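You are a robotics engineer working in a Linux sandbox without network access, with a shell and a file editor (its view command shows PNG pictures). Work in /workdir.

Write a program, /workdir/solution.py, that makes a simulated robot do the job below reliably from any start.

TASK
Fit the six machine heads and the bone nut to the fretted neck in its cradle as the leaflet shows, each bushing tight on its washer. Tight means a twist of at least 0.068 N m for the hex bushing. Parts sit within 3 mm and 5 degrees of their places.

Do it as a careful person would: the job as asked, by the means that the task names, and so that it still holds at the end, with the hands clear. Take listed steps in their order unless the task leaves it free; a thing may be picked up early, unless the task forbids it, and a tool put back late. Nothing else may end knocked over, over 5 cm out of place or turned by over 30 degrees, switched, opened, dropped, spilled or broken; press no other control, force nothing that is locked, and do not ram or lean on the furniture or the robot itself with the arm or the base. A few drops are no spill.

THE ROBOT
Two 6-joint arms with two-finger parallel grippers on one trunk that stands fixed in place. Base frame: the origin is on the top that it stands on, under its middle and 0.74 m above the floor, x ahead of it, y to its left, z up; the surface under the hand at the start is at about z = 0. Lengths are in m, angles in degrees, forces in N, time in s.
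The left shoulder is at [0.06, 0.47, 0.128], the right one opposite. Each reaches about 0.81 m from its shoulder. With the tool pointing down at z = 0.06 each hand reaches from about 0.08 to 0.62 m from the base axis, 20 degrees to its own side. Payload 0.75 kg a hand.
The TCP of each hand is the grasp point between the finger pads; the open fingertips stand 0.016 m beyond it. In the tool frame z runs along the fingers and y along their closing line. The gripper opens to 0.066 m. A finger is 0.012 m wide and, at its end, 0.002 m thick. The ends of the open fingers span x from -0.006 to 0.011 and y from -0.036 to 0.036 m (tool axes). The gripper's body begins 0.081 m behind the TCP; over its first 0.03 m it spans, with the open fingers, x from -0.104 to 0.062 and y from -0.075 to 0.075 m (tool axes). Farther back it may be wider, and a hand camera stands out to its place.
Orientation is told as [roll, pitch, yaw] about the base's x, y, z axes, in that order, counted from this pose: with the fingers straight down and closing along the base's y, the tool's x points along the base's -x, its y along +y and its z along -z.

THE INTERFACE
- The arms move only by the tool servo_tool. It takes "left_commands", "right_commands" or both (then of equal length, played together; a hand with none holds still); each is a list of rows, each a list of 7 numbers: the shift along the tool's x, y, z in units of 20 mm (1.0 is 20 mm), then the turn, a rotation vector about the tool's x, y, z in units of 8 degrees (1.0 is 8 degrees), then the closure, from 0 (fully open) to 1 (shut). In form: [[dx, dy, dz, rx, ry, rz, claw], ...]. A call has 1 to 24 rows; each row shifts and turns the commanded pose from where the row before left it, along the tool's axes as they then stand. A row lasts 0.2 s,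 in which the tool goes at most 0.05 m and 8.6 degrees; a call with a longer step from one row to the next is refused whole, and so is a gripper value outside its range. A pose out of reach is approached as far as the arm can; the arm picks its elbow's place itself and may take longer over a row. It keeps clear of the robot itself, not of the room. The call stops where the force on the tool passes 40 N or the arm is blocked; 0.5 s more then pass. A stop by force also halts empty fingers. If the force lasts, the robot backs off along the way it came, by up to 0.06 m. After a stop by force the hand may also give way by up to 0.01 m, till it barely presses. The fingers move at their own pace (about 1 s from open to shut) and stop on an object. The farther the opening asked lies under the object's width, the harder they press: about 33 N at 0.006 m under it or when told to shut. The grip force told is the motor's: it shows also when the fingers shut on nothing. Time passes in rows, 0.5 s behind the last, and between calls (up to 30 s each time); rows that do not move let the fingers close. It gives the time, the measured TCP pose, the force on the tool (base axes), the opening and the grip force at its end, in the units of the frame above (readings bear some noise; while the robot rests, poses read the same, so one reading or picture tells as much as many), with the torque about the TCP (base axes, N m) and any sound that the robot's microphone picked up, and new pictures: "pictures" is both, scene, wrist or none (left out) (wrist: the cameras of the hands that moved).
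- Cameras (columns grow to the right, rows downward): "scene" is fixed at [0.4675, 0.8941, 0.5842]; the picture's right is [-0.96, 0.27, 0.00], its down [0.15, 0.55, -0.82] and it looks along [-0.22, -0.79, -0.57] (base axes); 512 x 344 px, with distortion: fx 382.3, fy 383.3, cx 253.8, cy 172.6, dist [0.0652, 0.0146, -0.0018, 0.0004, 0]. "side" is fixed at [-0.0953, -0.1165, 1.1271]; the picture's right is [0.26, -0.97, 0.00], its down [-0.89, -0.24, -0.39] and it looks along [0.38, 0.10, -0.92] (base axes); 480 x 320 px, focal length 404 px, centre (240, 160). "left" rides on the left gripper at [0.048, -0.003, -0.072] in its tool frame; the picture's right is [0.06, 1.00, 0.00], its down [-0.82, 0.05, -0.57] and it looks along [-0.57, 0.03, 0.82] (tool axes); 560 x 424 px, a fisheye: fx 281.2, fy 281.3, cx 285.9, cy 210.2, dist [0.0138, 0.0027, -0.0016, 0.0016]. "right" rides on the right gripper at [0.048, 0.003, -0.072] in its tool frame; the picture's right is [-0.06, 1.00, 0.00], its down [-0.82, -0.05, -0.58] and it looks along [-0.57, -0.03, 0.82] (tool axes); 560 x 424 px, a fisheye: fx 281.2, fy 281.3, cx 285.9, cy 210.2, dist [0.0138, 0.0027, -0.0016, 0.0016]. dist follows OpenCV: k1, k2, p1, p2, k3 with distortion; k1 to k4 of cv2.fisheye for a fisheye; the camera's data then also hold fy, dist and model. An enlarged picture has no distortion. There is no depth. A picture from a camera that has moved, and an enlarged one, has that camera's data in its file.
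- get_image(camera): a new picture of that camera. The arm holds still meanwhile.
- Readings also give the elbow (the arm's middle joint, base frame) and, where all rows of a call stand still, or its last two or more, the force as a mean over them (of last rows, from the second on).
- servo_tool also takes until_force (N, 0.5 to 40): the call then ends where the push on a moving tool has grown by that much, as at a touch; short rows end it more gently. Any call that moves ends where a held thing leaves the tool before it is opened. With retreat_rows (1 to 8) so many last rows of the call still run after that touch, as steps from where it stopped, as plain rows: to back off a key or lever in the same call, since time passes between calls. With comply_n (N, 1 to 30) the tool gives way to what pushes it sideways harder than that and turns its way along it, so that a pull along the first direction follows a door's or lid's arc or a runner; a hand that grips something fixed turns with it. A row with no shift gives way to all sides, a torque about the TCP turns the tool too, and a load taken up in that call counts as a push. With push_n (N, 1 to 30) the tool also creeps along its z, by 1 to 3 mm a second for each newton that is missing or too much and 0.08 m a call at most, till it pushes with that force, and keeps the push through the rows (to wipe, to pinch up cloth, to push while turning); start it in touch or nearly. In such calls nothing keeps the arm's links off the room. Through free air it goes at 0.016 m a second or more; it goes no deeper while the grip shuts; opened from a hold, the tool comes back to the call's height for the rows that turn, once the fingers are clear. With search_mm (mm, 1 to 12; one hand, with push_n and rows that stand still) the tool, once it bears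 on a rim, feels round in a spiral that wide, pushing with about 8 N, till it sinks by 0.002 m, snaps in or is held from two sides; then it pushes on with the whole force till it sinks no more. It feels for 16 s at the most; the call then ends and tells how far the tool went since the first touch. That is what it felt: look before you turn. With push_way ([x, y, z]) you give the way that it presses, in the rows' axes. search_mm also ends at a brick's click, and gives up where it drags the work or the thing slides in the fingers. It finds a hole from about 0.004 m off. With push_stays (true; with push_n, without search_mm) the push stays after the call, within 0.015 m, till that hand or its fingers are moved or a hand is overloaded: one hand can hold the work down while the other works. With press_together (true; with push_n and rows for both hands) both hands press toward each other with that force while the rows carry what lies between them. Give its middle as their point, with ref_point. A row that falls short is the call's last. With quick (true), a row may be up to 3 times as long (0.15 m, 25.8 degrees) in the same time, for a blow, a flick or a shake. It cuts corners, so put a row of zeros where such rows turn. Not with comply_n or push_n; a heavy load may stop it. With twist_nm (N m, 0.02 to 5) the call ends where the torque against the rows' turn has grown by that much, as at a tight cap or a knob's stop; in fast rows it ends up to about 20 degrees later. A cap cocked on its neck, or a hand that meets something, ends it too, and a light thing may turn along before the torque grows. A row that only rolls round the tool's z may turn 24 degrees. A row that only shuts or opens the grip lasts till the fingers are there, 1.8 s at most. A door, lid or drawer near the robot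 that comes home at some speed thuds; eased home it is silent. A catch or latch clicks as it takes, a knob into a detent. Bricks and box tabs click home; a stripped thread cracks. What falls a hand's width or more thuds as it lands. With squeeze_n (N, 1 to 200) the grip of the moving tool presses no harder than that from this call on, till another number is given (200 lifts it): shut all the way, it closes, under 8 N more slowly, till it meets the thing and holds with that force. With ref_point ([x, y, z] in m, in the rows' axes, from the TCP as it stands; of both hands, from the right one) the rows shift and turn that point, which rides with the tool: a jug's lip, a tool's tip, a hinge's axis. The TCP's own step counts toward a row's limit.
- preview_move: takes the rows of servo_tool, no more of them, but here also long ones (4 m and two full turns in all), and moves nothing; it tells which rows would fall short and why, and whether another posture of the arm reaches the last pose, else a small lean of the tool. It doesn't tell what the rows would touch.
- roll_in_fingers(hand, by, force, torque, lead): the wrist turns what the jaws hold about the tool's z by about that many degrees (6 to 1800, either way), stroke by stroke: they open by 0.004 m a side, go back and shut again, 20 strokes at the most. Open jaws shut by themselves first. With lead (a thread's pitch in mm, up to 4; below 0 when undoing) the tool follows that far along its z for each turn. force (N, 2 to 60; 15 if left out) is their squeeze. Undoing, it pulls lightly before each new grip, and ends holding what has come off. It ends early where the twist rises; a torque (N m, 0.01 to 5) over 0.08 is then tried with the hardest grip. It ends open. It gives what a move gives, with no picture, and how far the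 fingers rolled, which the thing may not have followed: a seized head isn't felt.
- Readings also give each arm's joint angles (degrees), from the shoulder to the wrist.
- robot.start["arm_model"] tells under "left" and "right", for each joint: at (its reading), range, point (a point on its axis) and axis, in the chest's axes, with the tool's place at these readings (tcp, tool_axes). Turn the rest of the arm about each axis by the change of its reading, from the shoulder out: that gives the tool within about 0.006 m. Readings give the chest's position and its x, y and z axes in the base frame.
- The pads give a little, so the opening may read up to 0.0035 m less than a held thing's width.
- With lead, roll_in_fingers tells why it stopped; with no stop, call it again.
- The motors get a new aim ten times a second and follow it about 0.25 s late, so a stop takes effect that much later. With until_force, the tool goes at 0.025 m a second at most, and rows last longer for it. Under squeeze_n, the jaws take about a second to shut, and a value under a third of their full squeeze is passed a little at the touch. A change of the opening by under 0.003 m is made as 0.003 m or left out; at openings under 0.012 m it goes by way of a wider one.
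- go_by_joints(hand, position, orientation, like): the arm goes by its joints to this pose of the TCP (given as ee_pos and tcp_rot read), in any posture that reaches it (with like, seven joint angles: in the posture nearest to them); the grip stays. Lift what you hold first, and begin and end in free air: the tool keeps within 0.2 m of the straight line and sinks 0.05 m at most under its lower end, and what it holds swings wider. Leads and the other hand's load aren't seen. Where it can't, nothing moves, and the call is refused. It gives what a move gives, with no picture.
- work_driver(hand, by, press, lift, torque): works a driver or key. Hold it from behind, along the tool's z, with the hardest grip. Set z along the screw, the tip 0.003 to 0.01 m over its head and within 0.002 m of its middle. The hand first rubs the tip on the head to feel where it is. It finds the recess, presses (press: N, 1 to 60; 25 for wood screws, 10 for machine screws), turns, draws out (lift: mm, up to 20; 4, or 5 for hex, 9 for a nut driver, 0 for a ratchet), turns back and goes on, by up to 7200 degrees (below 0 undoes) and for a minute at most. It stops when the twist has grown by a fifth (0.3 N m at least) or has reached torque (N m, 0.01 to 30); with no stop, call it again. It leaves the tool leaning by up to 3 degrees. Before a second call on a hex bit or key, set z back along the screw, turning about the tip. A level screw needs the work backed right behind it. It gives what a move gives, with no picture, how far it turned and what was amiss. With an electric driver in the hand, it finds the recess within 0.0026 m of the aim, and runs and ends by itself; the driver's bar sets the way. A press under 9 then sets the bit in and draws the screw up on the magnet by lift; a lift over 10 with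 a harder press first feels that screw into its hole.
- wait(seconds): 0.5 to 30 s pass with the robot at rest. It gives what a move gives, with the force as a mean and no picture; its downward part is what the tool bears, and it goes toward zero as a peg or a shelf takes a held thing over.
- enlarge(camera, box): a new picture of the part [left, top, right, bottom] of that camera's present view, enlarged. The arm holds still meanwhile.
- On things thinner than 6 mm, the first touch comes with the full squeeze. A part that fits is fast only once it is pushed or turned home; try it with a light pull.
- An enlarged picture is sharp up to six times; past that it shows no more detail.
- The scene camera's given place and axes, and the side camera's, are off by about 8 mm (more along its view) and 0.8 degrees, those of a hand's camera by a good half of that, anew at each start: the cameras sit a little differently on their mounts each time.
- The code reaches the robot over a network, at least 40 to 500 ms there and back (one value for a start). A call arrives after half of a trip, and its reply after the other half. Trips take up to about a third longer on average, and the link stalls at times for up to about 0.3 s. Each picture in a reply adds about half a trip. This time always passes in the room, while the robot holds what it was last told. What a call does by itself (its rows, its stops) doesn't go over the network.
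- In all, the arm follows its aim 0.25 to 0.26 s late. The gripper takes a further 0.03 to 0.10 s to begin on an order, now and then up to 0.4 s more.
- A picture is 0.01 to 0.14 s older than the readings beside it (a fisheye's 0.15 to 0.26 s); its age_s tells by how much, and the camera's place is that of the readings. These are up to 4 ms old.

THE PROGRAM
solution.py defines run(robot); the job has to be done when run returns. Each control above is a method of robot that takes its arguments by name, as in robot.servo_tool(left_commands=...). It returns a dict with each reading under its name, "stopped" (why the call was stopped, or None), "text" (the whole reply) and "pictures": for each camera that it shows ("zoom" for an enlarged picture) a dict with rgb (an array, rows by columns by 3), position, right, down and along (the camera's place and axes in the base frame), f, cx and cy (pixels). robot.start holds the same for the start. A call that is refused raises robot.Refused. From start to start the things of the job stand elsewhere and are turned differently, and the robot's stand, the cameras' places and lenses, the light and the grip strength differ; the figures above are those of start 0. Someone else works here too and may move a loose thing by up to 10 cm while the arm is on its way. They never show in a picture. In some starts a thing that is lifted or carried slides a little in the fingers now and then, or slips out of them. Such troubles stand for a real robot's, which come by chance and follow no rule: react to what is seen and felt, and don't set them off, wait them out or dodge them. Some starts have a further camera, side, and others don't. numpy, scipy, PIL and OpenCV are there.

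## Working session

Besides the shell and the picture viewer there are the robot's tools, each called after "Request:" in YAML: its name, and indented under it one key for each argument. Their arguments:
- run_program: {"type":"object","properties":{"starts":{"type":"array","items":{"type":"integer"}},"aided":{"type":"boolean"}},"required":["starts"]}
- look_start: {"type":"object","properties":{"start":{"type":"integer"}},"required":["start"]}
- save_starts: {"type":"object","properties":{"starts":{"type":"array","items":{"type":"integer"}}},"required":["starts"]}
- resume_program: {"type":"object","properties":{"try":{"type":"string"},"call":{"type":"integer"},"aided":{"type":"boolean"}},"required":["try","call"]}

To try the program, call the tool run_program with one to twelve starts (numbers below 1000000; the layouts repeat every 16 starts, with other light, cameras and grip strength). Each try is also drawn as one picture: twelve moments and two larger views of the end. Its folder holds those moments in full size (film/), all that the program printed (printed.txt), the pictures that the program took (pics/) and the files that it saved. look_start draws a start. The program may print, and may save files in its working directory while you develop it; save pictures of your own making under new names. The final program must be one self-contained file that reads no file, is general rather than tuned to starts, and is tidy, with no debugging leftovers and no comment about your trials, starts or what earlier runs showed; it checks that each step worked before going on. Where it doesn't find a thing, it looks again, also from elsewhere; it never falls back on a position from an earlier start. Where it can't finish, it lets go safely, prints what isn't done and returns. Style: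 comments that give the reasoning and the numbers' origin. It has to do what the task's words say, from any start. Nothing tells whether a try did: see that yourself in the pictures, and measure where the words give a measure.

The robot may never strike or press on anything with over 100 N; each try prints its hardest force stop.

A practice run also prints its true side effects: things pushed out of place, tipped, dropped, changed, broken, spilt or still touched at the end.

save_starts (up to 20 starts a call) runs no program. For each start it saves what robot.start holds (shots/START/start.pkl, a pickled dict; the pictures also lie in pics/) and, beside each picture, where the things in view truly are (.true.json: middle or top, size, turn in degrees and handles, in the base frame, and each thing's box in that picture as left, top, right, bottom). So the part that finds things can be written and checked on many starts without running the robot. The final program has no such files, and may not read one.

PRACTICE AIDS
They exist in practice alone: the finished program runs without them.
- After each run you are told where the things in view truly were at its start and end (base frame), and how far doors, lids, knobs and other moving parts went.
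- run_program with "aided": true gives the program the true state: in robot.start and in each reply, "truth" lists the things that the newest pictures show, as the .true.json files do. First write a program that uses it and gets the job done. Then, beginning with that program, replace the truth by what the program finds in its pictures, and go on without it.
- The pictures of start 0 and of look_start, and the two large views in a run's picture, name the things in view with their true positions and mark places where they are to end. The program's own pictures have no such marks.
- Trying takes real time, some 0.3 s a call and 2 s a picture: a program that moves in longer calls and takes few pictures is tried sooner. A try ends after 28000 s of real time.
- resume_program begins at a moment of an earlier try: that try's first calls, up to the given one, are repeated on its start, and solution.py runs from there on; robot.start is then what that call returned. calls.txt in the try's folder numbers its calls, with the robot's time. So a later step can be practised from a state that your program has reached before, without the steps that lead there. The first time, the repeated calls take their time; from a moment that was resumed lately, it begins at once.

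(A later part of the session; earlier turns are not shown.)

```bash
cd /workdir; cat dev/g_bench.py dev/y_note.py dev/c_arm.py
```

```text
# ---------------------------------------------------------------- what stands where

class Part:
    def __init__(self, kind, frame):
        self.kind, self.frame, self.fitted = kind, frame, False
        self.setbacks = []  # the arms and grips with which it went badly

    def solids(self):
        return [solid.moved(self.frame) for solid in self.kind.shape.bodies()]

    def grounded(self):
        """Its pose, where what is seen within 4 mm of the table is taken to lie on it."""
        lowest = apply(self.frame, self.kind.hull)[:, 2].min()
        return shifted(self.frame, -Z * lowest * (lowest < 4))


def cradle_solids():
    """Board, nest, middle rest and heel block, from the middle of the nest's top."""
    return [box(52, (-573, 87), (-27, -13)), box(39, (-66, 66), (-13, 0)), box(42, (-256, -228), (-13, 18)),
            box(46, (-542, -513), (-13, 18))]


def neck_solids():
    rows = [(neck_half_width(y), y) for y in (HEEL, -84)]
    return [Solid(ends_of(HEADSTOCK[2:], 0), ends_of(HEADSTOCK[2:], HEADSTOCK_TOP)), box(35, (-84, -60), (0, HEADSTOCK_TOP)),
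            Solid(ends_of(rows, 0), ends_of(rows, FRETBOARD_TOP))]


# The neck is taken by its sides, where it balances.
NECK = Kind("neck", 1, Shape(neck_solids()) + neck_shape(), None, [(0, 0, 0)], (0, -260, 14), [
    Grip((0, y, 23), side * X, -Z, 11, 46.5, abs(y + 268) / 15) for y in (-268, -280, -250) for side in (-1, 1)])


def strip_solids():
    return strip_shape().solids + [Solid(circle(radius, 0, peg + [x, 0, 0], 8), circle(radius, 22.5, peg + [x, 0, 0], 8))
                                   for peg in PEGS for x, radius in ((0, 4), (40, 4))]


def leaflet_solids():
    """The easel: its sheet leans back to a ridge, and its prop comes down 190 mm behind the sheet's foot."""
    return [Solid(*([[-4, y, 0], [145, y, 270], [192, y, 0]] for y in (-426, 2)))]


def column(radius, height, at):
    return Solid(circle(radius, 0, at, 12), circle(radius, height, at, 12))


# The robot's camera mast, and the two arms' feet with their turrets, of which it keeps 25 mm clear.
ROBOT_SOLIDS = [column(68, 900, (0, 0))] + [column(radius, height, (60, y)) for y in (-470, 470) for radius, height in ((105, 22), (88, 215))]


class Relief:
    """The height of the highest thing over each cell. A pose that is free here can be reached straight from above."""

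    def __init__(self, solids, margin=2.0):
        self.heights = np.zeros(GRID.shape[:2])
        for solid in solids:
            corners = (np.vstack([solid.low, solid.high])[:, :2] - CORNER) / CELL
            low, high = np.maximum(corners.min(0) - 3, 0).astype(int), np.maximum(corners.max(0) + 4, 0).astype(int)
            patch = np.s_[low[1]:high[1], low[0]:high[0]]
            sideways, up = solid.normals[:, :2], solid.normals[:, 2]
            room = solid.limits + margin * np.linalg.norm(sideways, axis=1) - GRID[patch] @ sideways.T
            level = room / np.where(np.abs(up) < 1e-6, 1e-6, up)
            top = np.minimum(level[..., up > -1e-6].min(-1), max(solid.low[:, 2].max(), solid.high[:, 2].max()))
            inside = top > level[..., up <= -1e-6].max(-1, initial=-1)
            self.heights[patch] = np.maximum(self.heights[patch], np.where(inside, top, 0))

    def under(self, points):
        cells = np.clip(np.rint((points[..., :2] - CORNER) / CELL).astype(int), 0, np.array(GRID.shape[1::-1]) - 1)
        return self.heights[cells[..., 1], cells[..., 0]]

    def room(self, points):
        return np.min(points[..., 2] - self.under(points))


class Bench:
    """The poses of the large things, and the small parts that have been found."""

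    SHAPES = {"nest": nest_shape(), "neck": neck_shape() + fretboard_shape(-102, -330), "strip": strip_shape(),
              "leaflet": leaflet_shape(), "wall": Shape().draw([[0, 0, 0], [0, 330, 0]])}
    SOLIDS = {"nest": cradle_solids(), "neck": neck_solids(), "strip": strip_solids(), "leaflet": leaflet_solids(),
              "wall": [box(150, (-900, 900), (0, 900)).moved(pose([147, 0, 0]))]}

    def __init__(self):
        self.frames, self.parts = {}, []

    def solids(self, without=()):
        large = [solid.moved(frame) for name, frame in self.frames.items() if name not in without for solid in self.SOLIDS[name]]
        return large + [solid for part in self.parts if part not in without for solid in part.solids()]

    def screens(self, point, radius, without=()):
        """What may hide the ball about a point; it is shrunk a little, since things touch."""
        return [solid.shrunk(0.8) for solid in self.solids(without) if solid.clearance(point) < radius + 40]

    def loose(self, kind):
        return [part for part in self.parts if part.kind is kind and not part.fitted]

    def lacks(self, kind):
        return kind.count - sum(part.kind is kind for part in self.parts)

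    def find_large(self, views, screens, names):
        """Finds large things by their colours and then by their edges, and tells whether all were found."""
        overview, found = Overview(views), 0
        for name in names:
            if name == "leaflet":
                score, frame = overview.paper_corner(Relief(self.solids(), margin=6))
            else:
                score, frame = overview.match(PAINTS[name], range(-20, 21, 4) if name == "nest" else range(0, 360, 4))
            # The leaflet's print blurs its corner and has lines like its left edge, so the outermost good fit is taken.
            shifts = [Y * y for y in range(-24, 130, 12)] if name == "leaflet" else [Z * NEST_TOP * (name == "nest")]
            fits = [fit(views, self.SHAPES[name], shifted(frame, shift), (8, 8, 1, 0.3, 0.3, 4), screens, reach=10) for shift in shifts]
            edges = max(fits, key=lambda one: one.share + one.frame[1, 3] / 1500)
            note("large", name, score, edges.share, edges.frame[:3, 3], heading(edges.frame[:3, 0]), sorted({(round(f.frame[1, 3]), round(float(f.share), 2)) for f in fits}))
            if score > 0.35 and edges.share > 0.75:
                self.frames[name], found = edges.frame, found + 1
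        return found == len(names)

    def find_wall(self, views, screens):
        """The wall stands behind the easel's prop; where its foot doesn't show, it is taken to touch the prop."""
        nearest = apply(self.frames["leaflet"], [[192, 0, 0], [192, -424, 0]])[:, 0].max()
        fits = [fit(views, self.SHAPES["wall"], pose([nearest + x, 150, 0]), (15, 0.1, 0.1, 0.1, 0.1, 1.5), screens, reach=8)
                for x in range(0, 80, 12)]
        self.frames["wall"] = next((f.frame for f in fits if f.share > 0.5), pose([nearest, 0, 0]))

    def find_parts(self, arm, view, kinds, near):
        """Takes a close look at each spot of the picture that no known thing explains."""
        eye = view.frame[:3, 3]
        for colour, point in spots(view, Relief(self.solids([*self.parts, "leaflet", "wall"]), margin=0), near):
            wanted = [kind for kind in kinds if kind.colour == colour and self.lacks(kind)]
            if not wanted or any(solid.hides(point[None], eye, grow=3)[0] for solid in self.solids()):
                continue
            close = arm.look(point, max(kind.radius for kind in wanted) + 10)
            screens = arm.screens() + self.screens(point, 20)
            for kind, mark in [(kind, mark) for kind in wanted for mark in kind.marks]:
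                found = identify(close, kind, mark, point, screens)
                note("spot", colour, point, kind.name, found.share, found.count, found.frame[:3, 3], found.frame[2, 2], view=close, items=[(kind.shape, found.frame)])
                twice = any(np.linalg.norm(part.frame[:2, 3] - found.frame[:2, 3]) < 9 for part in self.parts)
                if found.share > (0.76 if kind is HEAD else 0.85) and not twice:  # a plain shape fits other things more easily
                    self.parts.insert(0, Part(kind, found.frame))  # a part that has fallen may lie in the others' way, so it goes first
                    break


import pickle, time
np.set_printoptions(precision=2, suppress=True, linewidth=200)
DEV = {"n": 0, "calls": 0, "t": 0.0}


def note(*words, view=None, items=(), screens=()):
    words = " ".join("%.2f" % w if isinstance(w, (float, np.floating)) else str(w) for w in words)
    tag = ""
    if view is not None:
        DEV["n"] += 1
        tag = " #%d" % DEV["n"]
        im = view.rgb.copy()
        for k, (shape, frame) in enumerate(items):
            for p in Trace(view, shape, frame, screens, 6.0).pixels:
                cv2.circle(im, tuple(np.round(p * 16).astype(int).tolist()), 12, [(255, 0, 0), (0, 80, 255), (255, 0, 255)][k % 3], -1, cv2.LINE_AA, 4)
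        cv2.imwrite("n%03d.jpg" % DEV["n"], im[:, :, ::-1])
        with open("views.pkl", "ab") as f:
            pickle.dump((DEV["n"], {**view.__dict__, "rgb": cv2.imencode(".jpg", view.rgb, [1, 97])[1], "blurred": {}, "sloped": {}}, [frame for _, frame in items], [(s.low, s.high) for s in screens]), f)
    with open("log.txt", "a") as f:
        f.write("[%d %.0f] %s%s\n" % (DEV["calls"], DEV["t"], words, tag))


class Counted:
    def __init__(self, robot):
        self.robot = robot

    def __getattr__(self, name):
        thing = getattr(self.robot, name)
        if name in ("start", "Refused"):
            return thing

        def call(**k):
            DEV["calls"] += 1
            reply = thing(**k)
            DEV["t"] = reply.get("t", DEV["t"])
            with open("replies.pkl", "ab") as f:
                pickle.dump((DEV["calls"], name, k, {a: b for a, b in reply.items() if a not in ("pictures", "text")}, [(a.aim, a.sides) for a in DEV.get("arms", [])]), f)
            if reply.get("truth"):
                DEV["truth"] = reply["truth"]
            if reply.get("stopped"):
                note("STOPPED", name, reply["stopped"])
            for line in reply["text"].split("\n"):
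                if "sound" in line.lower() or "hear" in line.lower():
                    note("SOUND", line[:200])
            return reply
        return call


def checkpoint(job, name):
    arms = [{k: v for k, v in arm.__dict__.items() if k not in ("robot", "reply", "lens", "other")} for arm in job.arms]
    for arm, d in zip(job.arms, arms):
        d["lens"] = {**arm.lens.__dict__, "rgb": None, "blurred": {}, "sloped": {}}
    parts = [{**p.__dict__, "kind": p.kind.name, "setbacks": []} for p in job.bench.parts]
    extra = {k: v for k, v in job.__dict__.items() if k not in ("robot", "bench", "left", "right", "arms", "held", "grip", "holder", "stop")}
    pickle.dump((arms, job.bench.frames, parts, extra), open("cp_%s.pkl" % name, "wb"))
    note("CHECKPOINT", name)


def restore(robot, data):
    arms, frames, parts, extra = pickle.loads(data)
    job = Job.__new__(Job)
    job.robot, job.bench, job.held, job.arms = robot, Bench(), None, []
    job.holder = job.last_seen = job.origin = None; job.sought = True; job.rounds = 0
    job.__dict__.update(extra)
    for d in arms:
        arm = Arm.__new__(Arm)
        arm.__dict__.update(d)
        arm.robot, arm.lens = robot, View.__new__(View)
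        arm.lens.__dict__.update(d["lens"])
        job.arms.append(arm)
        before = arm.joints
        arm.note(robot.start)
        if np.abs(before - arm.joints).max() > 1:
            arm.aim, arm.sides, arm.claw = arm.joints.copy(), np.zeros(6), max(0.0, 1 - arm.opening / OPEN)
    job.left, job.right = job.arms
    job.left.other, job.right.other = job.right, job.left
    job.bench.frames = frames
    kinds = {k.name: k for k in (HEAD, BUSHING, NUT, WASHER)}
    for d in parts:
        part = Part(None, None)
        part.__dict__.update({**d, "kind": kinds[d["kind"]]})
        job.bench.parts.append(part)
    return job


def dev_run(job, first=0, skip=()):
    DEV["arms"] = job.arms
    for k, (name, step) in enumerate(job.steps()):
        if k < first or k in skip:
            continue
        try:
            job.attempt(step)
        except Failed as reason:
            note("FAILED", name, reason)
            print("FAILED", name, reason)
            break
        checkpoint(job, str(k))
    else:
        print("done")
    job.attempt(job.leave)


# ---------------------------------------------------------------- the arms

OPEN = 66.0  # the gripper's widest opening
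ELBOW_LEAD = np.degrees(np.arctan2(60, 300))  # the elbow stands 60 mm ahead of the upper arm's 300 mm line
# The joints' ranges with some degrees to spare. The wrist only bends down, and keeps off its straight, singular pose.
# So does the elbow, whose friction would read as over 40 N there; folded past 152 degrees, it takes the hand into the arm's foot.
LOWEST = np.array([-170.0, -95, 26, -130, 14, -168])
HIGHEST = np.array([170.0, 66, 152, 130, 122, 168])
STALL = 5.5  # friction holds the shoulder back by up to 4 mm more than its slack; beyond this, something is in the way
STILL = np.zeros(6)


class Arm:
    """One arm. Its joints are waist, shoulder, elbow, forearm roll, wrist bend and tool roll, in degrees."""

    def __init__(self, robot, side):
        self.robot, self.side = robot, side
        model = robot.start["arm_model"][side]
        points = 1000 * np.array(model["point"])
        self.shoulder = points[1] + 1000 * np.array(robot.start["chest position"])
        self.upper, self.fore, self.hand = (np.linalg.norm(a - b) for a, b in (
            (points[3], points[1]), (points[5], points[3]), (1000 * np.array(model["tcp"]), points[5])))
        self.offsets = np.zeros(6)  # true joint angles less the read ones
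        self.other = None  # the other arm, which creeps by some mm while this one works
        self.note(robot.start)
        self.lens = View(robot.start["pictures"][side])
        self.eye = inverse(self.read) @ self.lens.told  # the camera in the tool's frame
        self.aim = self.joints.copy()  # where the command is believed to stand
        self.sides = np.zeros(6)  # the way that each joint went last
        self.claw = max(0.0, 1 - self.opening / OPEN)

    def note(self, reply):
        self.reply = reply
        axes = Rotation.from_euler("xyz", reply[self.side + "_tcp_rot"], degrees=True).as_matrix() @ DOWN
        self.read = pose(1000 * np.array(reply[self.side + "_ee_pos"]), axes)
        self.joints = self.angles(self.read)
        self.opening = 1000 * reply[self.side + "_grip_width"]
        self.force = np.array(reply[self.side + "_ft_force"])

    def links(self, joints):
        """The tool's pose, and each joint's axis and a point on it."""
        waist = turn(Z, joints[0])
        elbow = self.shoulder + self.upper * waist @ turn(Y, joints[1] + ELBOW_LEAD)[:, 2]
        forearm = waist @ turn(Y, joints[1] + joints[2])
        wrist = elbow + self.fore * forearm[:, 2]
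        rolled = forearm @ turn(Z, joints[3])
        tool = rolled @ turn(Y, joints[4]) @ turn(Z, joints[5])
        axes = np.array([Z, waist[:, 1], waist[:, 1], forearm[:, 2], rolled[:, 1], tool[:, 2]])
        return pose(wrist + self.hand * tool[:, 2], tool), axes, np.array([self.shoulder] * 2 + [elbow] + [wrist] * 3)

    def forward(self, joints):
        return self.links(joints)[0]

    def rates(self, joints, point):
        """The shift of a point of the hand and the hand's turn (radians) for one degree of each joint."""
        _, axes, points = self.links(joints)
        return np.radians(np.vstack([np.cross(axes, point - points).T, axes.T]))

    def angles(self, tool):
        """The joints for a pose of the tool; beyond its reach the elbow comes out straight, below its range."""
        wrist = tool[:3, 3] - self.hand * tool[:3, 2] - self.shoulder
        waist = heading(wrist)
        bend = np.arccos(np.clip((wrist @ wrist - self.upper ** 2 - self.fore ** 2) / (2 * self.upper * self.fore), -1, 1))
        upper = np.arctan2(np.hypot(*wrist[:2]), wrist[2]) - np.arctan2(self.fore * np.sin(bend), self.upper + self.fore * np.cos(bend))
        rest = (turn(Z, waist) @ turn(Y, np.degrees(upper + bend))).T @ tool[:3, :3]
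        elbow = np.degrees(bend) + ELBOW_LEAD if bend > 0 else 0.0
        return np.array([waist, np.degrees(upper) - ELBOW_LEAD, elbow, heading(rest[:2, 2]),
                         np.degrees(np.arccos(np.clip(rest[2, 2], -1, 1))), heading([-rest[2, 0], rest[2, 1]])])

    def slack(self, joints):
        """How many degrees friction makes each joint trail its command (measured); the shoulder's grows with its load."""
        reach = np.linalg.norm((self.forward(joints)[:3, 3] - self.shoulder)[:2])
        return np.array([0.15, np.interp(reach, (200, 380), (0.5, 0.8)), 0.43, 0.24, 0.29, 0.12])

    @property
    def tool(self):
        return self.forward(self.joints + self.offsets)

    def joints_for(self, tool):
        return self.angles(tool) - self.offsets

    def reaches(self, tool):
        joints = self.joints_for(tool)
        return bool(np.all((joints >= LOWEST) & (joints <= HIGHEST)))

    def drawn_in(self, tool):
        """The pose itself or, where the arm cannot stretch that far, the nearest one toward the shoulder."""
        inward = unit((self.shoulder - tool[:3, 3]) * [1, 1, 0])
        for distance in range(0, 200, 2):
            if np.all((self.joints_for(shifted(tool, inward * distance)) - [LOWEST, HIGHEST])[[0, 1, 1], [2, 1, 4]] * [-1, 1, 1] < 1):
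                return shifted(tool, inward * distance)
        return tool

    def call(self, rows, **options):
        """Plays rows of six numbers with the present claw, and tells why they stopped, if they did."""
        commands = {self.side + "_commands": [[*map(float, row), self.claw] for row in rows]}
        try:
            self.note(self.robot.servo_tool(**commands, **options))
            self.other.note(self.reply)
            stop = self.reply["stopped"]
        except self.robot.Refused as refusal:
            stop = "refused: %s" % refusal
        if stop or "push_n" in options:
            self.aim, self.sides = self.joints.copy(), np.zeros(6)
        return stop

    def send(self, path, rest=0, **options):
        """Leads the command through a list of joint angles, a row each, and then rests for some rows."""
        frames = [self.forward(joints) for joints in [self.aim, *path]]
        steps = [inverse(a) @ b for a, b in zip(frames, frames[1:])]
        rows = [np.r_[step[:3, 3] / 20, np.degrees(turn_vector(step[:3, :3])) / 8] for step in steps] + [STILL] * rest
        for first in range(0, len(rows), 24):
            stop = self.call(rows[first:first + 24], **options)
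            if stop:
                return stop
        self.aim = np.array([self.aim, *path][-1])
        return None

    def follow(self, tools, step=45.0, **options):
        """Moves the joints through poses of the tool in rows of step mm at most, leading each joint by its slack."""
        before, last, path, aim = self.joints, self.joints, [], self.aim
        for goal in (self.joints_for(self.drawn_in(tool)) for tool in tools):
            self.sides = np.where(np.abs(goal - last) > 0.15, np.sign(goal - last), self.sides)
            lead = goal + self.slack(goal) * self.sides
            count = 1
            while True:
                part = np.linspace(aim, lead, count + 1)
                frames = [self.forward(joints) for joints in part]
                excess = max(np.max(np.divide(gap(a, b), (step, 8.3))) for a, b in zip(frames, frames[1:]))
                if excess <= 1:
                    break
                count = max(count + 1, int(count * excess))
            path += list(part[1:])
            last, aim = goal, lead
        stop = self.send(path, **options)
        if not stop:
            # Rows are relative, so errors in the belief would add up; but a joint that ran trails by just its slack.
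            slack = self.slack(self.joints)
            lead = np.clip(self.aim - self.joints, -slack - 0.2, slack + 0.2)  # and no joint by much more
            self.aim = self.joints + np.where(np.abs(self.joints - before) > 2, slack * self.sides, lead)
        return stop

    def steer(self, point, goal, wide):
        """The turns of the first three joints that take a point of the hand to a goal, and the shoulder's mm a degree.

        The waist and the elbow are left alone where the shoulder would swing the point past the goal within wide mm.
        """
        here = apply(self.tool, point)
        rates = self.rates(self.joints + self.offsets, here)[:3, :3]
        lever, change = np.linalg.norm(rates[:, 1]), np.linalg.solve(rates, goal - here)
        change[np.abs(change) * np.linalg.norm(np.cross(rates.T, rates[:, 1] / lever), axis=1) <= wide] = 0
        change[1] = (goal - here - rates @ change) @ rates[:, 1] / lever ** 2
        return change, lever

    def nudge(self, change):
        """Turns the first three joints a little.

        A joint that is left at the edge of its slack slips on by chance, so all but the shoulder end in the middle of it.
        """
        change, slack = np.r_[np.clip(change, -2, 2), 0, 0, 0], 0.8 * self.slack(self.joints)
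        rest = np.array([0, np.sign(change[1]) or self.sides[1], 0, 0, 0, 0])
        sides = np.where(change, np.sign(change), rest)
        lead, self.sides = self.aim + change + slack * (sides - self.sides), rest
        return self.send([lead] if np.all(sides == rest) else [lead, lead, lead + slack * (rest - sides)])

    def settle(self, point, goal, wide, high, over=0.0, tries=8):
        """Brings a point of the hand within wide and high mm of the goal, or of the place over mm before it on the
        shoulder's arc. Each try lands about 0.5 mm off, by chance. It gives up where something bars the way down."""
        lead = 0.0
        for attempt in range(tries):
            ease, height = 1 + 0.08 * attempt, apply(self.tool, point)[2]
            change, lever = self.steer(point, goal, wide * ease)
            change[1] -= over / lever
            change[1] *= abs(change[1]) * lever > high * ease
            if not change.any() or lead > STALL:
                return None
            stop = self.nudge(0.8 * change)
            if stop:
                return stop
            lead = max(0.0, lead + 0.8 * change[1] * lever - height + apply(self.tool, point)[2]) * (change[1] >= 0)

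    def roll(self, degrees, **options):
        """Turns the last joint alone, clockwise as the hand sees it; such a row may turn 24 degrees."""
        count = 1 + int(abs(degrees) / 24)
        self.aim[5] += degrees
        return self.call([[0, 0, 0, 0, 0, degrees / count / 8]] * count, **options)

    def twist(self):
        """The torque in N m with which the hand turns something clockwise."""
        return -np.dot(self.reply[self.side + "_ft_torque"], self.read[:3, 2])

    def push(self, force, drag=(0, 0, 0)):
        """Presses straight down for a moment, and then drags what it presses on by a shift."""
        rows = [STILL] * 4 + [np.r_[np.dot(drag, self.tool[:3, :3]) / 20 / 4, 0, 0, 0]] * 4 * bool(np.any(drag))
        return self.call(rows, push_n=force, push_way=(-self.tool[2, :3]).tolist())

    def over(self, tool, point, height):
        """The pose with a point of the hand that much higher and the wrist's joints the same."""
        joints, goal = self.angles(tool), apply(tool, point) + Z * height
        for _ in range(3):
            here = apply(self.forward(joints), point)
            joints[:3] += np.linalg.solve(self.rates(joints, here)[:3, :3], goal - here)
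        return self.forward(joints)

    def set_opening(self, width, squeeze=200):
        self.claw = float(np.clip(1 - width / OPEN, 0, 1))
        self.call([STILL], squeeze_n=squeeze)

    def screens(self):
        """The fingers, as far as they stand in the camera's way."""
        return [solid.moved(self.tool) for solid in finger_solids(self.opening, 85)]

    def sights(self, point):
        """Whether a point shows in this hand's picture as it stands."""
        self.lens.frame = self.tool @ self.eye
        return bool(self.lens.holds(self.lens.project(point), 10))

    def look(self, point=None, radius=None):
        """The whole picture of this hand's camera, or an enlarged one of the ball about a point."""
        self.lens.frame = self.tool @ self.eye
        if point is None:
            return View(self.robot.get_image(camera=self.side)["pictures"][self.side], self.lens.frame)
        half = np.clip(radius / np.linalg.norm(point - self.lens.frame[:3, 3]) * self.lens.focal[0], 30, 150)
        middle = np.clip(self.lens.project(point), half, self.lens.size - half)
        box = [int(corner) for corner in np.r_[middle - half, middle + half]]
        return View(self.robot.enlarge(camera=self.side, box=box)["pictures"]["zoom"], self.lens.frame)

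    def viewpoint(self, point, distance, yaw, lean=0.0, off=15.0):
        """The tool's pose in which the camera sees the point from that far, off degrees ahead of the fingers' way."""
        axes = tool_axes(yaw, lean)
        return pose(point - axes @ (distance * turn(Y, -off)[:, 2] + self.eye[:3, 3]), axes)
```

```bash
cd /workdir; cat dev/a_base.py dev/b_vision.py dev/e_calib.py; cat dev/ed.py
```

```text
import copy
import functools
import itertools

import cv2
import numpy as np
from scipy.optimize import least_squares
from scipy.spatial import ConvexHull
from scipy.spatial.transform import Rotation

# Lengths are in mm and poses are 4 x 4 matrices throughout; only the calls to the robot use metres.
X, Y, Z = np.eye(3)
DOWN = np.diag([-1.0, 1.0, -1.0])  # the tool's axes at roll = pitch = yaw = 0


class Failed(Exception):
    """A step that cannot be done."""


class Mishap(Exception):
    """An attempt that went wrong; the step can be tried again."""


def unit(v):
    return np.asarray(v, float) / np.linalg.norm(v)


def turn(axis, degrees=None):
    """Rotation matrix about an axis, or from a rotation vector in radians."""
    vector = np.asarray(axis, float) if degrees is None else unit(axis) * np.radians(degrees)
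    return cv2.Rodrigues(vector)[0]


def turn_vector(rotation):
    return Rotation.from_matrix(rotation).as_rotvec()


def pose(place=(0, 0, 0), rotation=np.eye(3)):
    result = np.eye(4)
    result[:3, :3], result[:3, 3] = rotation, place
    return result


def inverse(frame):
    return pose(-frame[:3, :3].T @ frame[:3, 3], frame[:3, :3].T)


def apply(frame, points):
    return np.asarray(points, float) @ frame[:3, :3].T + frame[:3, 3]


def shifted(frame, shift):
    return pose(frame[:3, 3] + shift, frame[:3, :3])


def square_up(rotation):
    u, _, v = np.linalg.svd(rotation)
    return u @ v


def between(a, b, part):
    swing = turn_vector(b[:3, :3] @ a[:3, :3].T)
    return pose(a[:3, 3] + part * (b[:3, 3] - a[:3, 3]), turn(swing * part) @ a[:3, :3])


def gap(a, b):
    """Distance and angle (degrees) between two poses."""
    return np.linalg.norm(a[:3, 3] - b[:3, 3]), np.degrees(np.linalg.norm(turn_vector(a[:3, :3] @ b[:3, :3].T)))


def heading(vector):
    return np.degrees(np.arctan2(vector[1], vector[0]))


def wrap(degrees, period=360.0):
    return (degrees + period / 2) % period - period / 2


def tool_axes(yaw, lean=0.0):
    """Fingers down, the camera looking toward the heading yaw; a positive lean swings the fingertips that way."""
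    return turn(Z, yaw) @ turn(Y, -lean) @ DOWN


# ---------------------------------------------------------------- pictures and shapes

class View:
    """One picture with its lens, and the camera's pose in the frame that the caller works in."""

    def __init__(self, picture, frame=None):
        self.rgb = np.asarray(picture["rgb"])
        self.told = pose(1000 * np.asarray(picture["position"]),
                         square_up(np.array([picture["right"], picture["down"], picture["along"]]).T))
        self.frame = self.told if frame is None else frame
        self.focal = np.array([picture["f"], picture.get("fy", picture["f"])])
        self.centre = np.array([picture["cx"], picture["cy"]])
        self.fisheye = picture.get("model") == "fisheye"
        self.dist = np.asarray(picture.get("dist", np.zeros(4)), float)
        self.size = np.array(self.rgb.shape[1::-1])
        self.blurred, self.sloped = {}, {}

    def pixels(self, local):
        """Pixels of points given in the camera's own axes."""
        local = np.asarray(local, float)
        if self.fisheye:
            side = np.hypot(local[..., 0], local[..., 1]) + 1e-9
            angle = np.arctan2(side, local[..., 2])
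            flat = local[..., :2] * (angle * np.polyval(np.r_[self.dist[::-1], 1], angle ** 2) / side)[..., None]
        else:
            flat = local[..., :2] / np.maximum(local[..., 2:], 1e-3)
        return flat * self.focal + self.centre

    def project(self, points):
        return self.pixels(apply(inverse(self.frame), points))

    def rays(self, pixels):
        flat = (np.asarray(pixels, float) - self.centre) / self.focal
        if self.fisheye:
            bent = np.linalg.norm(flat, axis=-1, keepdims=True) + 1e-9
            angle = bent
            for _ in range(4):
                angle = bent / np.polyval(np.r_[self.dist[::-1], 1], angle ** 2)
            local = np.concatenate([flat / bent * np.sin(angle), np.cos(angle)], axis=-1)
        else:
            local = np.concatenate([flat, np.ones_like(flat[..., :1])], axis=-1)
        return local / np.linalg.norm(local, axis=-1, keepdims=True) @ self.frame[:3, :3].T

    def on_level(self, pixels, height):
        rays, eye = self.rays(pixels), self.frame[:3, 3]
        return eye + rays * (height - eye[2]) / np.minimum(rays[..., 2:], -1e-3)

    def holds(self, pixels, margin=0):
        return np.all((pixels >= margin) & (pixels <= self.size - 1 - margin), axis=-1)

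    def tones(self, blur):
        """Log colours: an edge then has the same step under any exposure."""
        if blur not in self.blurred:
            self.blurred[blur] = cv2.GaussianBlur(np.log(self.rgb.astype(np.float32) + 25), (0, 0), blur)
        return self.blurred[blur]

    def slopes(self, blur):
        """The tones' slopes to the right and downward, scaled to the height of the step that makes them."""
        if blur not in self.sloped:
            self.sloped[blur] = [cv2.Sobel(self.tones(blur), cv2.CV_32F, dx, 1 - dx, scale=1.8 * np.hypot(blur, 1) / 8)
                                 for dx in (1, 0)]
        return self.sloped[blur]


def sample(image, pixels):
    pixels = np.asarray(pixels, np.float32)
    flat = pixels.reshape(pixels.shape[0], -1, 2)
    values = cv2.remap(image, flat[..., 0], flat[..., 1], cv2.INTER_LINEAR, borderMode=cv2.BORDER_REPLICATE)
    return values.reshape(pixels.shape[:-1] + image.shape[2:])


def circle(radius, height, at=(0, 0), sides=32):
    angle = np.arange(sides) * 2 * np.pi / sides
    return np.c_[at[0] + radius * np.cos(angle), at[1] + radius * np.sin(angle), np.full(sides, float(height))]


def oblong(half_x, half_y, radius, height, at=(0, 0)):
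    """Outline of a rectangle with rounded corners."""
    steps = np.linspace(0, np.pi / 2, 6) if radius else np.zeros(1)
    corners = [np.c_[sx * (half_x - radius) + radius * np.cos(steps + k * np.pi / 2),
                     sy * (half_y - radius) + radius * np.sin(steps + k * np.pi / 2)]
               for k, (sx, sy) in enumerate([(1, 1), (-1, 1), (-1, -1), (1, -1)])]
    outline = np.vstack(corners) + at
    return np.c_[outline, np.full(len(outline), float(height))]


class Solid:
    """The convex body between two outlines with equally many corners."""

    def __init__(self, low, high):
        self.low, self.high = np.asarray(low, float), np.asarray(high, float)
        self.middle = (self.low.mean(0) + self.high.mean(0)) / 2
        ahead = np.roll(self.low + self.high, -1, 0) - (self.low + self.high)
        normals = [np.cross(ahead, self.high - self.low)]
        normals += [np.cross(ring - ring.mean(0), np.roll(ring, -1, 0) - ring.mean(0)).sum(0)[None]
                    for ring in (self.low, self.high)]
        self.normals = np.vstack(normals)
        self.normals /= np.linalg.norm(self.normals, axis=1, keepdims=True)
        anchors = np.vstack([self.low, self.low[:1], self.high[:1]])
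        self.normals *= np.sign(np.sum((anchors - self.middle) * self.normals, axis=1))[:, None]
        self.limits = np.sum(anchors * self.normals, axis=1)

    def moved(self, frame):
        return Solid(apply(frame, self.low), apply(frame, self.high))

    def shrunk(self, by):
        smaller = copy.copy(self)
        smaller.limits = self.limits - by
        return smaller

    def hides(self, points, eye, grow=-0.03):
        """Which of the lines of sight from the points to the eye pass through the body."""
        room = self.limits + grow - points @ self.normals.T
        rate = (eye - points) @ self.normals.T
        reach = room / np.where(np.abs(rate) < 1e-9, 1e-9, rate)
        enter = np.where(rate <= -1e-9, reach, 0).max(1)
        leave = np.where(rate > -1e-9, reach, 1).min(1)
        return enter < leave

    def clearance(self, points):
        """A lower bound of the points' distance from the body, below 0 inside it."""
        return (points @ self.normals.T - self.limits).max(-1)

    def upright_edges(self, eye):
        """The edges between the outlines that show: sharp ones and those on the silhouette."""
        sides, facing = self.normals[:-2], self.normals[:-2] @ eye > self.limits[:-2]
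        sharp = np.sum(sides * np.roll(sides, 1, 0), axis=1) < np.cos(np.radians(28))
        chosen = sharp | (facing != np.roll(facing, 1))
        return np.stack([self.low[chosen], self.high[chosen]], axis=1)


def segments(line, closed=True):
    line = np.asarray(line, float)
    pairs = np.stack([line, np.roll(line, -1, 0)], axis=1)
    return pairs if closed else pairs[:-1]


class Shape:
    """What a part shows of itself: solids, which also hide what is behind them, and lines on their surface.

    Blocks only hide. A line may have a facing: it then shows only to an eye on that side.
    """

    def __init__(self, solids=(), lines=(), facings=(), blocks=()):
        self.solids, self.lines, self.facings, self.blocks = list(solids), list(lines), list(facings), list(blocks)

    def draw(self, pairs, facing=(0, 0, 0)):
        pairs = np.asarray(pairs, float).reshape(-1, 2, 3)
        self.lines.append(pairs)
        self.facings.append(np.broadcast_to(np.asarray(facing, float), (len(pairs), 3)))
        return self

    def stack(self, outlines, drawn=None):
        """Adds the solids between successive outlines; drawn tells which outlines are edges (all, if left out)."""
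        self.solids += [Solid(a, b) for a, b in zip(outlines, outlines[1:])]
        for k in range(len(outlines)) if drawn is None else drawn:
            self.draw(segments(outlines[k]))
        return self

    def hollow(self, outlines, skip=None):
        """Adds the outlines of a recess, from the rim down: each shows where the wall above it faces the eye."""
        for k, ring in enumerate(outlines):
            pairs = segments(ring)
            facing = np.zeros((len(pairs), 3))
            if k:
                facing = np.cross(pairs[:, 1] - pairs[:, 0], ring - outlines[k - 1])
                facing *= np.sign(np.sum(facing[:, :2] * (ring.mean(0) - pairs.mean(1))[:, :2], axis=1))[:, None]
            keep = np.ones(len(pairs), bool) if skip is None else ~skip(pairs)
            self.draw(pairs[keep], facing[keep])
        return self

    def moved(self, frame):
        return Shape([s.moved(frame) for s in self.solids], [apply(frame, line) for line in self.lines],
                     [facing @ frame[:3, :3].T for facing in self.facings], [s.moved(frame) for s in self.blocks])

    def __add__(self, other):
        return Shape(self.solids + other.solids, self.lines + other.lines, self.facings + other.facings,
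                     self.blocks + other.blocks)

    def bodies(self):
        return self.solids + self.blocks

    def corners(self):
        return np.vstack([line.reshape(-1, 3) for line in self.lines])

    def edges(self, eye, step):
        """Points about step apart on the edges that the eye sees, and the edges' directions there."""
        pairs = np.vstack(self.lines)
        pairs = pairs[np.sum(np.vstack(self.facings) * (eye - pairs[:, 0]), axis=1) >= 0]
        pairs = np.vstack([pairs] + [solid.upright_edges(eye) for solid in self.solids])
        along = pairs[:, 1] - pairs[:, 0]
        length = np.linalg.norm(along, axis=1) + 1e-9
        ends = np.cumsum(length)
        marks = np.arange(step / 2, ends[-1], step)
        index = np.searchsorted(ends, marks)
        points = pairs[index, 1] - along[index] * ((ends[index] - marks) / length[index])[:, None]
        seen = np.ones(len(points), bool)
        for solid in self.bodies():
            seen[seen] = ~solid.hides(points[seen], eye)
        return points[seen], (along / length[:, None])[index[seen]]


# ---------------------------------------------------------------- fitting a shape's edges to pictures

EDGE_STEP = 0.035  # the least step in log colour that counts as an edge; the grain makes about 0.01


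class Trace:
    """The visible edge points of a shape in one view, and the edges of the picture found across them."""

    def __init__(self, view, shape, frame, screens, spacing=7.0):
        self.view = view
        eye = view.frame[:3, 3]
        local_eye = apply(inverse(frame), eye)
        self.scale = view.focal[0] / np.linalg.norm(local_eye - shape.corners().mean(0))  # pixels a mm
        points, along = shape.edges(local_eye, spacing / self.scale)
        world = apply(frame, points)
        keep = view.holds(view.project(world), 4) & (apply(inverse(view.frame), world)[:, 2] > 20)
        for solid in screens:
            keep[keep] = ~solid.hides(world[keep], eye, grow=0.4)
        points, along, world = points[keep], along[keep], world[keep]
        self.pixels = view.project(world)
        tangent = view.project(apply(frame, points + 0.05 * along)) - self.pixels
        length = np.linalg.norm(tangent, axis=1)
        keep = length > 0.01 * self.scale  # an edge seen end on tells nothing
        self.points, self.pixels = points[keep], self.pixels[keep]
        self.tangent = tangent[keep] / length[keep, None]
        self.normal = self.tangent[:, ::-1] * [1, -1]

    def search(self, reach):
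        """Keeps the offsets and strengths of the four best edges within reach pixels across each point."""
        stride = max(0.5, reach / 16)
        blur = float(np.clip(round(stride * 2) / 2, 1.0, 3.0))
        offsets = np.arange(-18, 19) * stride
        spots = (self.pixels[:, None, None] + offsets[None, :, None, None] * self.normal[:, None, None]
                 + np.array([-2.5, 0, 2.5])[None, None, :, None] * self.tangent[:, None, None])
        profile = sample(self.view.tones(blur), spots).mean(2)
        slope = np.linalg.norm(profile[:, 2:] - profile[:, :-2], axis=2) / (2 * stride) * 1.8 * np.hypot(blur, 1)
        before, here, after = slope[:, :-2], slope[:, 1:-1], slope[:, 2:]
        peak = np.where((here >= before) & (here > after), here, 0)
        place = offsets[2:-2] + stride * np.clip((after - before) / (4 * here - 2 * before - 2 * after + 1e-9), -1, 1)
        best = np.argsort(-np.minimum(peak, 0.25) * np.exp(-(place / reach) ** 2) - 0.01 * peak, axis=1)[:, :4]
        self.offsets, self.strength = np.take_along_axis(place, best, 1), np.take_along_axis(peak, best, 1)

    def misses(self, frame, width):
        """Each point's distance in pixels from the edges within about width of it, and how much that counts.

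        Chamfers make parallel edges, so all near ones pull at first; as width shrinks, the nearest is left.
        """
        moved = np.sum((self.view.project(apply(frame, self.points)) - self.pixels) * self.normal, axis=1)
        miss = moved[:, None] - self.offsets
        pull = np.clip((self.strength - 0.5 * EDGE_STEP) / (4 * EDGE_STEP), 0, 1) * np.exp(-0.5 * (miss / width) ** 2)
        total = pull.sum(1) + 1e-9
        return np.sum(pull * miss, axis=1) / total, total / (total + 0.25)

    def rates(self, frame, pivot):
        """How the points' distances change with a shift of the part and a turn about the pivot."""
        world = apply(frame, self.points)
        here = self.view.project(world)
        shift = np.stack([np.sum((self.view.project(world + 0.01 * axis) - here) * self.normal, axis=1) / 0.01
                          for axis in (X, Y, Z)], axis=1)
        return np.c_[shift, np.cross(world - pivot, shift)]

    def best_shift(self, reach, steps=22):
        """The shift in the picture, up to reach pixels, that lays most points on edges, and their share."""
        stride = max(1.5, reach / steps)
        line = np.arange(-reach, reach + stride / 2, stride)
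        shifts = np.stack(np.meshgrid(line, line), axis=-1).reshape(-1, 2)
        some = slice(None, None, max(1, len(self.pixels) // 160))
        spots = self.pixels[some, None] + shifts[None]
        across = [sample(slope, spots) for slope in self.view.slopes(float(np.clip(round(stride), 1.0, 4.0)))]
        normal, tangent = self.normal[some, None], self.tangent[some, None]
        square = np.linalg.norm(across[0] * normal[..., :1] + across[1] * normal[..., 1:], axis=2)
        askew = np.linalg.norm(across[0] * tangent[..., :1] + across[1] * tangent[..., 1:], axis=2)
        score = (np.tanh(np.maximum(square - askew, 0) / (3 * EDGE_STEP)) * self.view.holds(spots)).mean(0)
        best = np.argmax(score * (1 - 0.15 * np.sum(shifts ** 2, axis=1) / reach ** 2))
        return shifts[best], score[best]


class Fit:
    """A pose, and the share of the shape's edge points that lie on edges of the pictures there."""

    def __init__(self, frame, share=0.0, count=0, spread=None):
        self.frame, self.share, self.count = frame, share, count
        self.support = count * (share - 0.6)  # by chance up to 0.6 of them do; this ranks poses that show more edges or fewer
        self.spread = np.eye(6) * 1e4 if spread is None else spread  # covariance of shift and turn


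def fit(views, shape, guess, slack, screens=None, hunt=0.0, reach=1.5, start=None):
    """The pose of a shape that lays its edges on those of the pictures.

    slack: how far the guess may be off, as three mm and three degrees along the work axes.
    screens: for each view, the solids that may hide the shape. hunt, reach: mm of the coarse and the fine search.
    """
    screens = screens or [[] for _ in views]
    middle = shape.corners().mean(0)
    firmness = np.diag(1 / np.r_[slack[:3], np.radians(slack[3:])] ** 2)
    frame = guess if start is None else start
    if hunt:
        trace = Trace(views[0], shape, frame, screens[0])
        if len(trace.points) < 12:
            return Fit(frame)
        shift, _ = trace.best_shift(hunt * trace.scale)
        eye, spot = views[0].frame[:3, 3], trace.pixels.mean(0)
        frame = shifted(frame, (views[0].rays(spot + shift) - views[0].rays(spot))
                        * np.linalg.norm(apply(frame, trace.points.mean(0)) - eye))
    for stage in (1.0, 0.6, 0.35, 0.2, 0.1, 0.0):
        traces = [Trace(view, shape, frame, screen) for view, screen in zip(views, screens)]
        traces = [trace for trace in traces if len(trace.points) >= 6]
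        if not traces:
            return Fit(frame)
        widths = [max(1.1, 0.6 * stage * reach * trace.scale) for trace in traces]
        for trace, width in zip(traces, widths):
            trace.search(max(6.0, 3 * width))
        for _ in range(5):
            pivot = apply(frame, middle)
            off = np.r_[pivot - apply(guess, middle), turn_vector(frame[:3, :3] @ guess[:3, :3].T)]
            matrix, pull, near = firmness.copy(), firmness @ off, []
            for trace, width in zip(traces, widths):
                miss, weight = trace.misses(frame, width)
                near.append(weight / 0.8)
                # Neighbouring points err together, so each counts as if it were 1.4 widths unsure.
                weight = weight / (1.4 * width) ** 2
                rates = trace.rates(frame, pivot)
                matrix += rates.T @ (rates * weight[:, None])
                pull += rates.T @ (miss * weight)
            step = -1.3 * np.linalg.solve(matrix, pull)
            swing = turn(step[3:])
            frame = pose(pivot + step[:3] + swing @ (frame[:3, 3] - pivot), swing @ frame[:3, :3])
    near = np.concatenate(near)
    return Fit(frame, near.mean(), len(near), np.linalg.inv(matrix))


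def best_fit(view, shape, guess, slack, screens, hunt, others=()):
    """The fit from a guess or, where that is poor, a clearly better one from a narrower or wider search or another guess."""
    found = fit([view], shape, guess, slack, [screens])
    if found.share < 0.85:
        fits = [fit([view], shape, guess, slack, [screens], reach=0.4)]
        fits += [fit([view], shape, frame, slack, [screens], hunt=hunt) for frame in (guess, *others)]
        best = max(fits, key=lambda one: one.support)
        return best if best.support > found.support + 0.04 * found.count else found
    return found


# ---------------------------------------------------------------- finding the cameras' and the joints' errors

def find_eye(arm):
    """The camera sits some mm off its told place; the open fingers in its picture tell where it is."""
    for _ in range(5):
        arm.set_opening(OPEN)
        view = arm.look(apply(arm.tool, [PAD, 0, TIP - 5]), 52)
        view.frame = arm.eye
        # From a guess at the wrong distance only one finger fits, which makes a share of up to 0.84.
        fits = [fit([view], finger_shape(arm.opening), pose(), (7, 7, 7, 0.6, 0.6, 0.6), hunt=14, reach=3,
                    start=pose(distance * unit(FINGERTIPS - arm.eye[:3, 3]))) for distance in range(-20, 21, 5)]
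        fingers = max(fits, key=lambda found: found.share)
        note("fingers", fingers.share, fingers.frame[:3, 3])
        if fingers.share > 0.85:
            arm.eye = arm.first_eye = inverse(fingers.frame) @ arm.eye
            return
        arm.follow([pose(arm.tool[:3, 3] + [-10, 0, 10], turn(Z, 20) @ arm.tool[:3, :3])])  # for another background
    raise Failed("the %s camera does not show the fingers" % arm.side)


def find_offsets(arms, sightings):
    """Sets the joint offsets and camera mounts that make all sightings of the nest agree, and returns the nest's pose.

    A sighting is an arm, its joints as read and the nest's pose in its camera's frame. The nest is level, 27 mm high.
    """
    tips = pose([0, 0, TIP])

    def unpack(values):
        nest, own = pose([*values[:2], NEST_TOP], turn(Z, values[2])), dict(zip(arms, values[3:].reshape(-1, 12)))
        eyes = {arm: tips @ pose(own[arm][6:9], turn(np.radians(own[arm][9:]))) @ inverse(tips) @ arm.first_eye for arm in arms}
        return nest, {arm: own[arm][:6] for arm in arms}, eyes

    def misses(values):
        nest, offsets, eyes = unpack(values)
        seen = [arm.forward(joints + offsets[arm]) @ eyes[arm] @ sighted for arm, joints, sighted in sightings]
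        apart = [np.r_[(frame[:3, 3] - nest[:3, 3]) / 0.5, turn_vector(frame[:3, :3] @ nest[:3, :3].T) / np.radians(0.2)]
                 for frame in seen]
        # The offsets come to about 3 degrees; the fingers gave the camera's place to 0.3 mm and 0.3 degrees.
        return np.concatenate(apart + [values[3:] / np.tile(np.repeat([3, 0.3], 6), len(arms))])

    arm, joints, sighted = sightings[0]
    first = arm.forward(joints) @ arm.first_eye @ sighted
    values = least_squares(misses, np.r_[first[:2, 3], heading(first[:3, 0]), np.zeros(12 * len(arms))]).x
    nest, offsets, eyes = unpack(least_squares(misses, values, loss="soft_l1", f_scale=2).x)
    for arm in arms:
        arm.offsets, arm.eye = offsets[arm], eyes[arm]
    return nest
def sub(f,a,b,n=1):
    f='/workdir/dev/'+f+'.py'; s=open(f).read(); assert s.count(a)>=1,(f,a); assert n==0 or s.count(a)==n,(f,a,s.count(a)); open(f,'w').write(s.replace(a,b))
```

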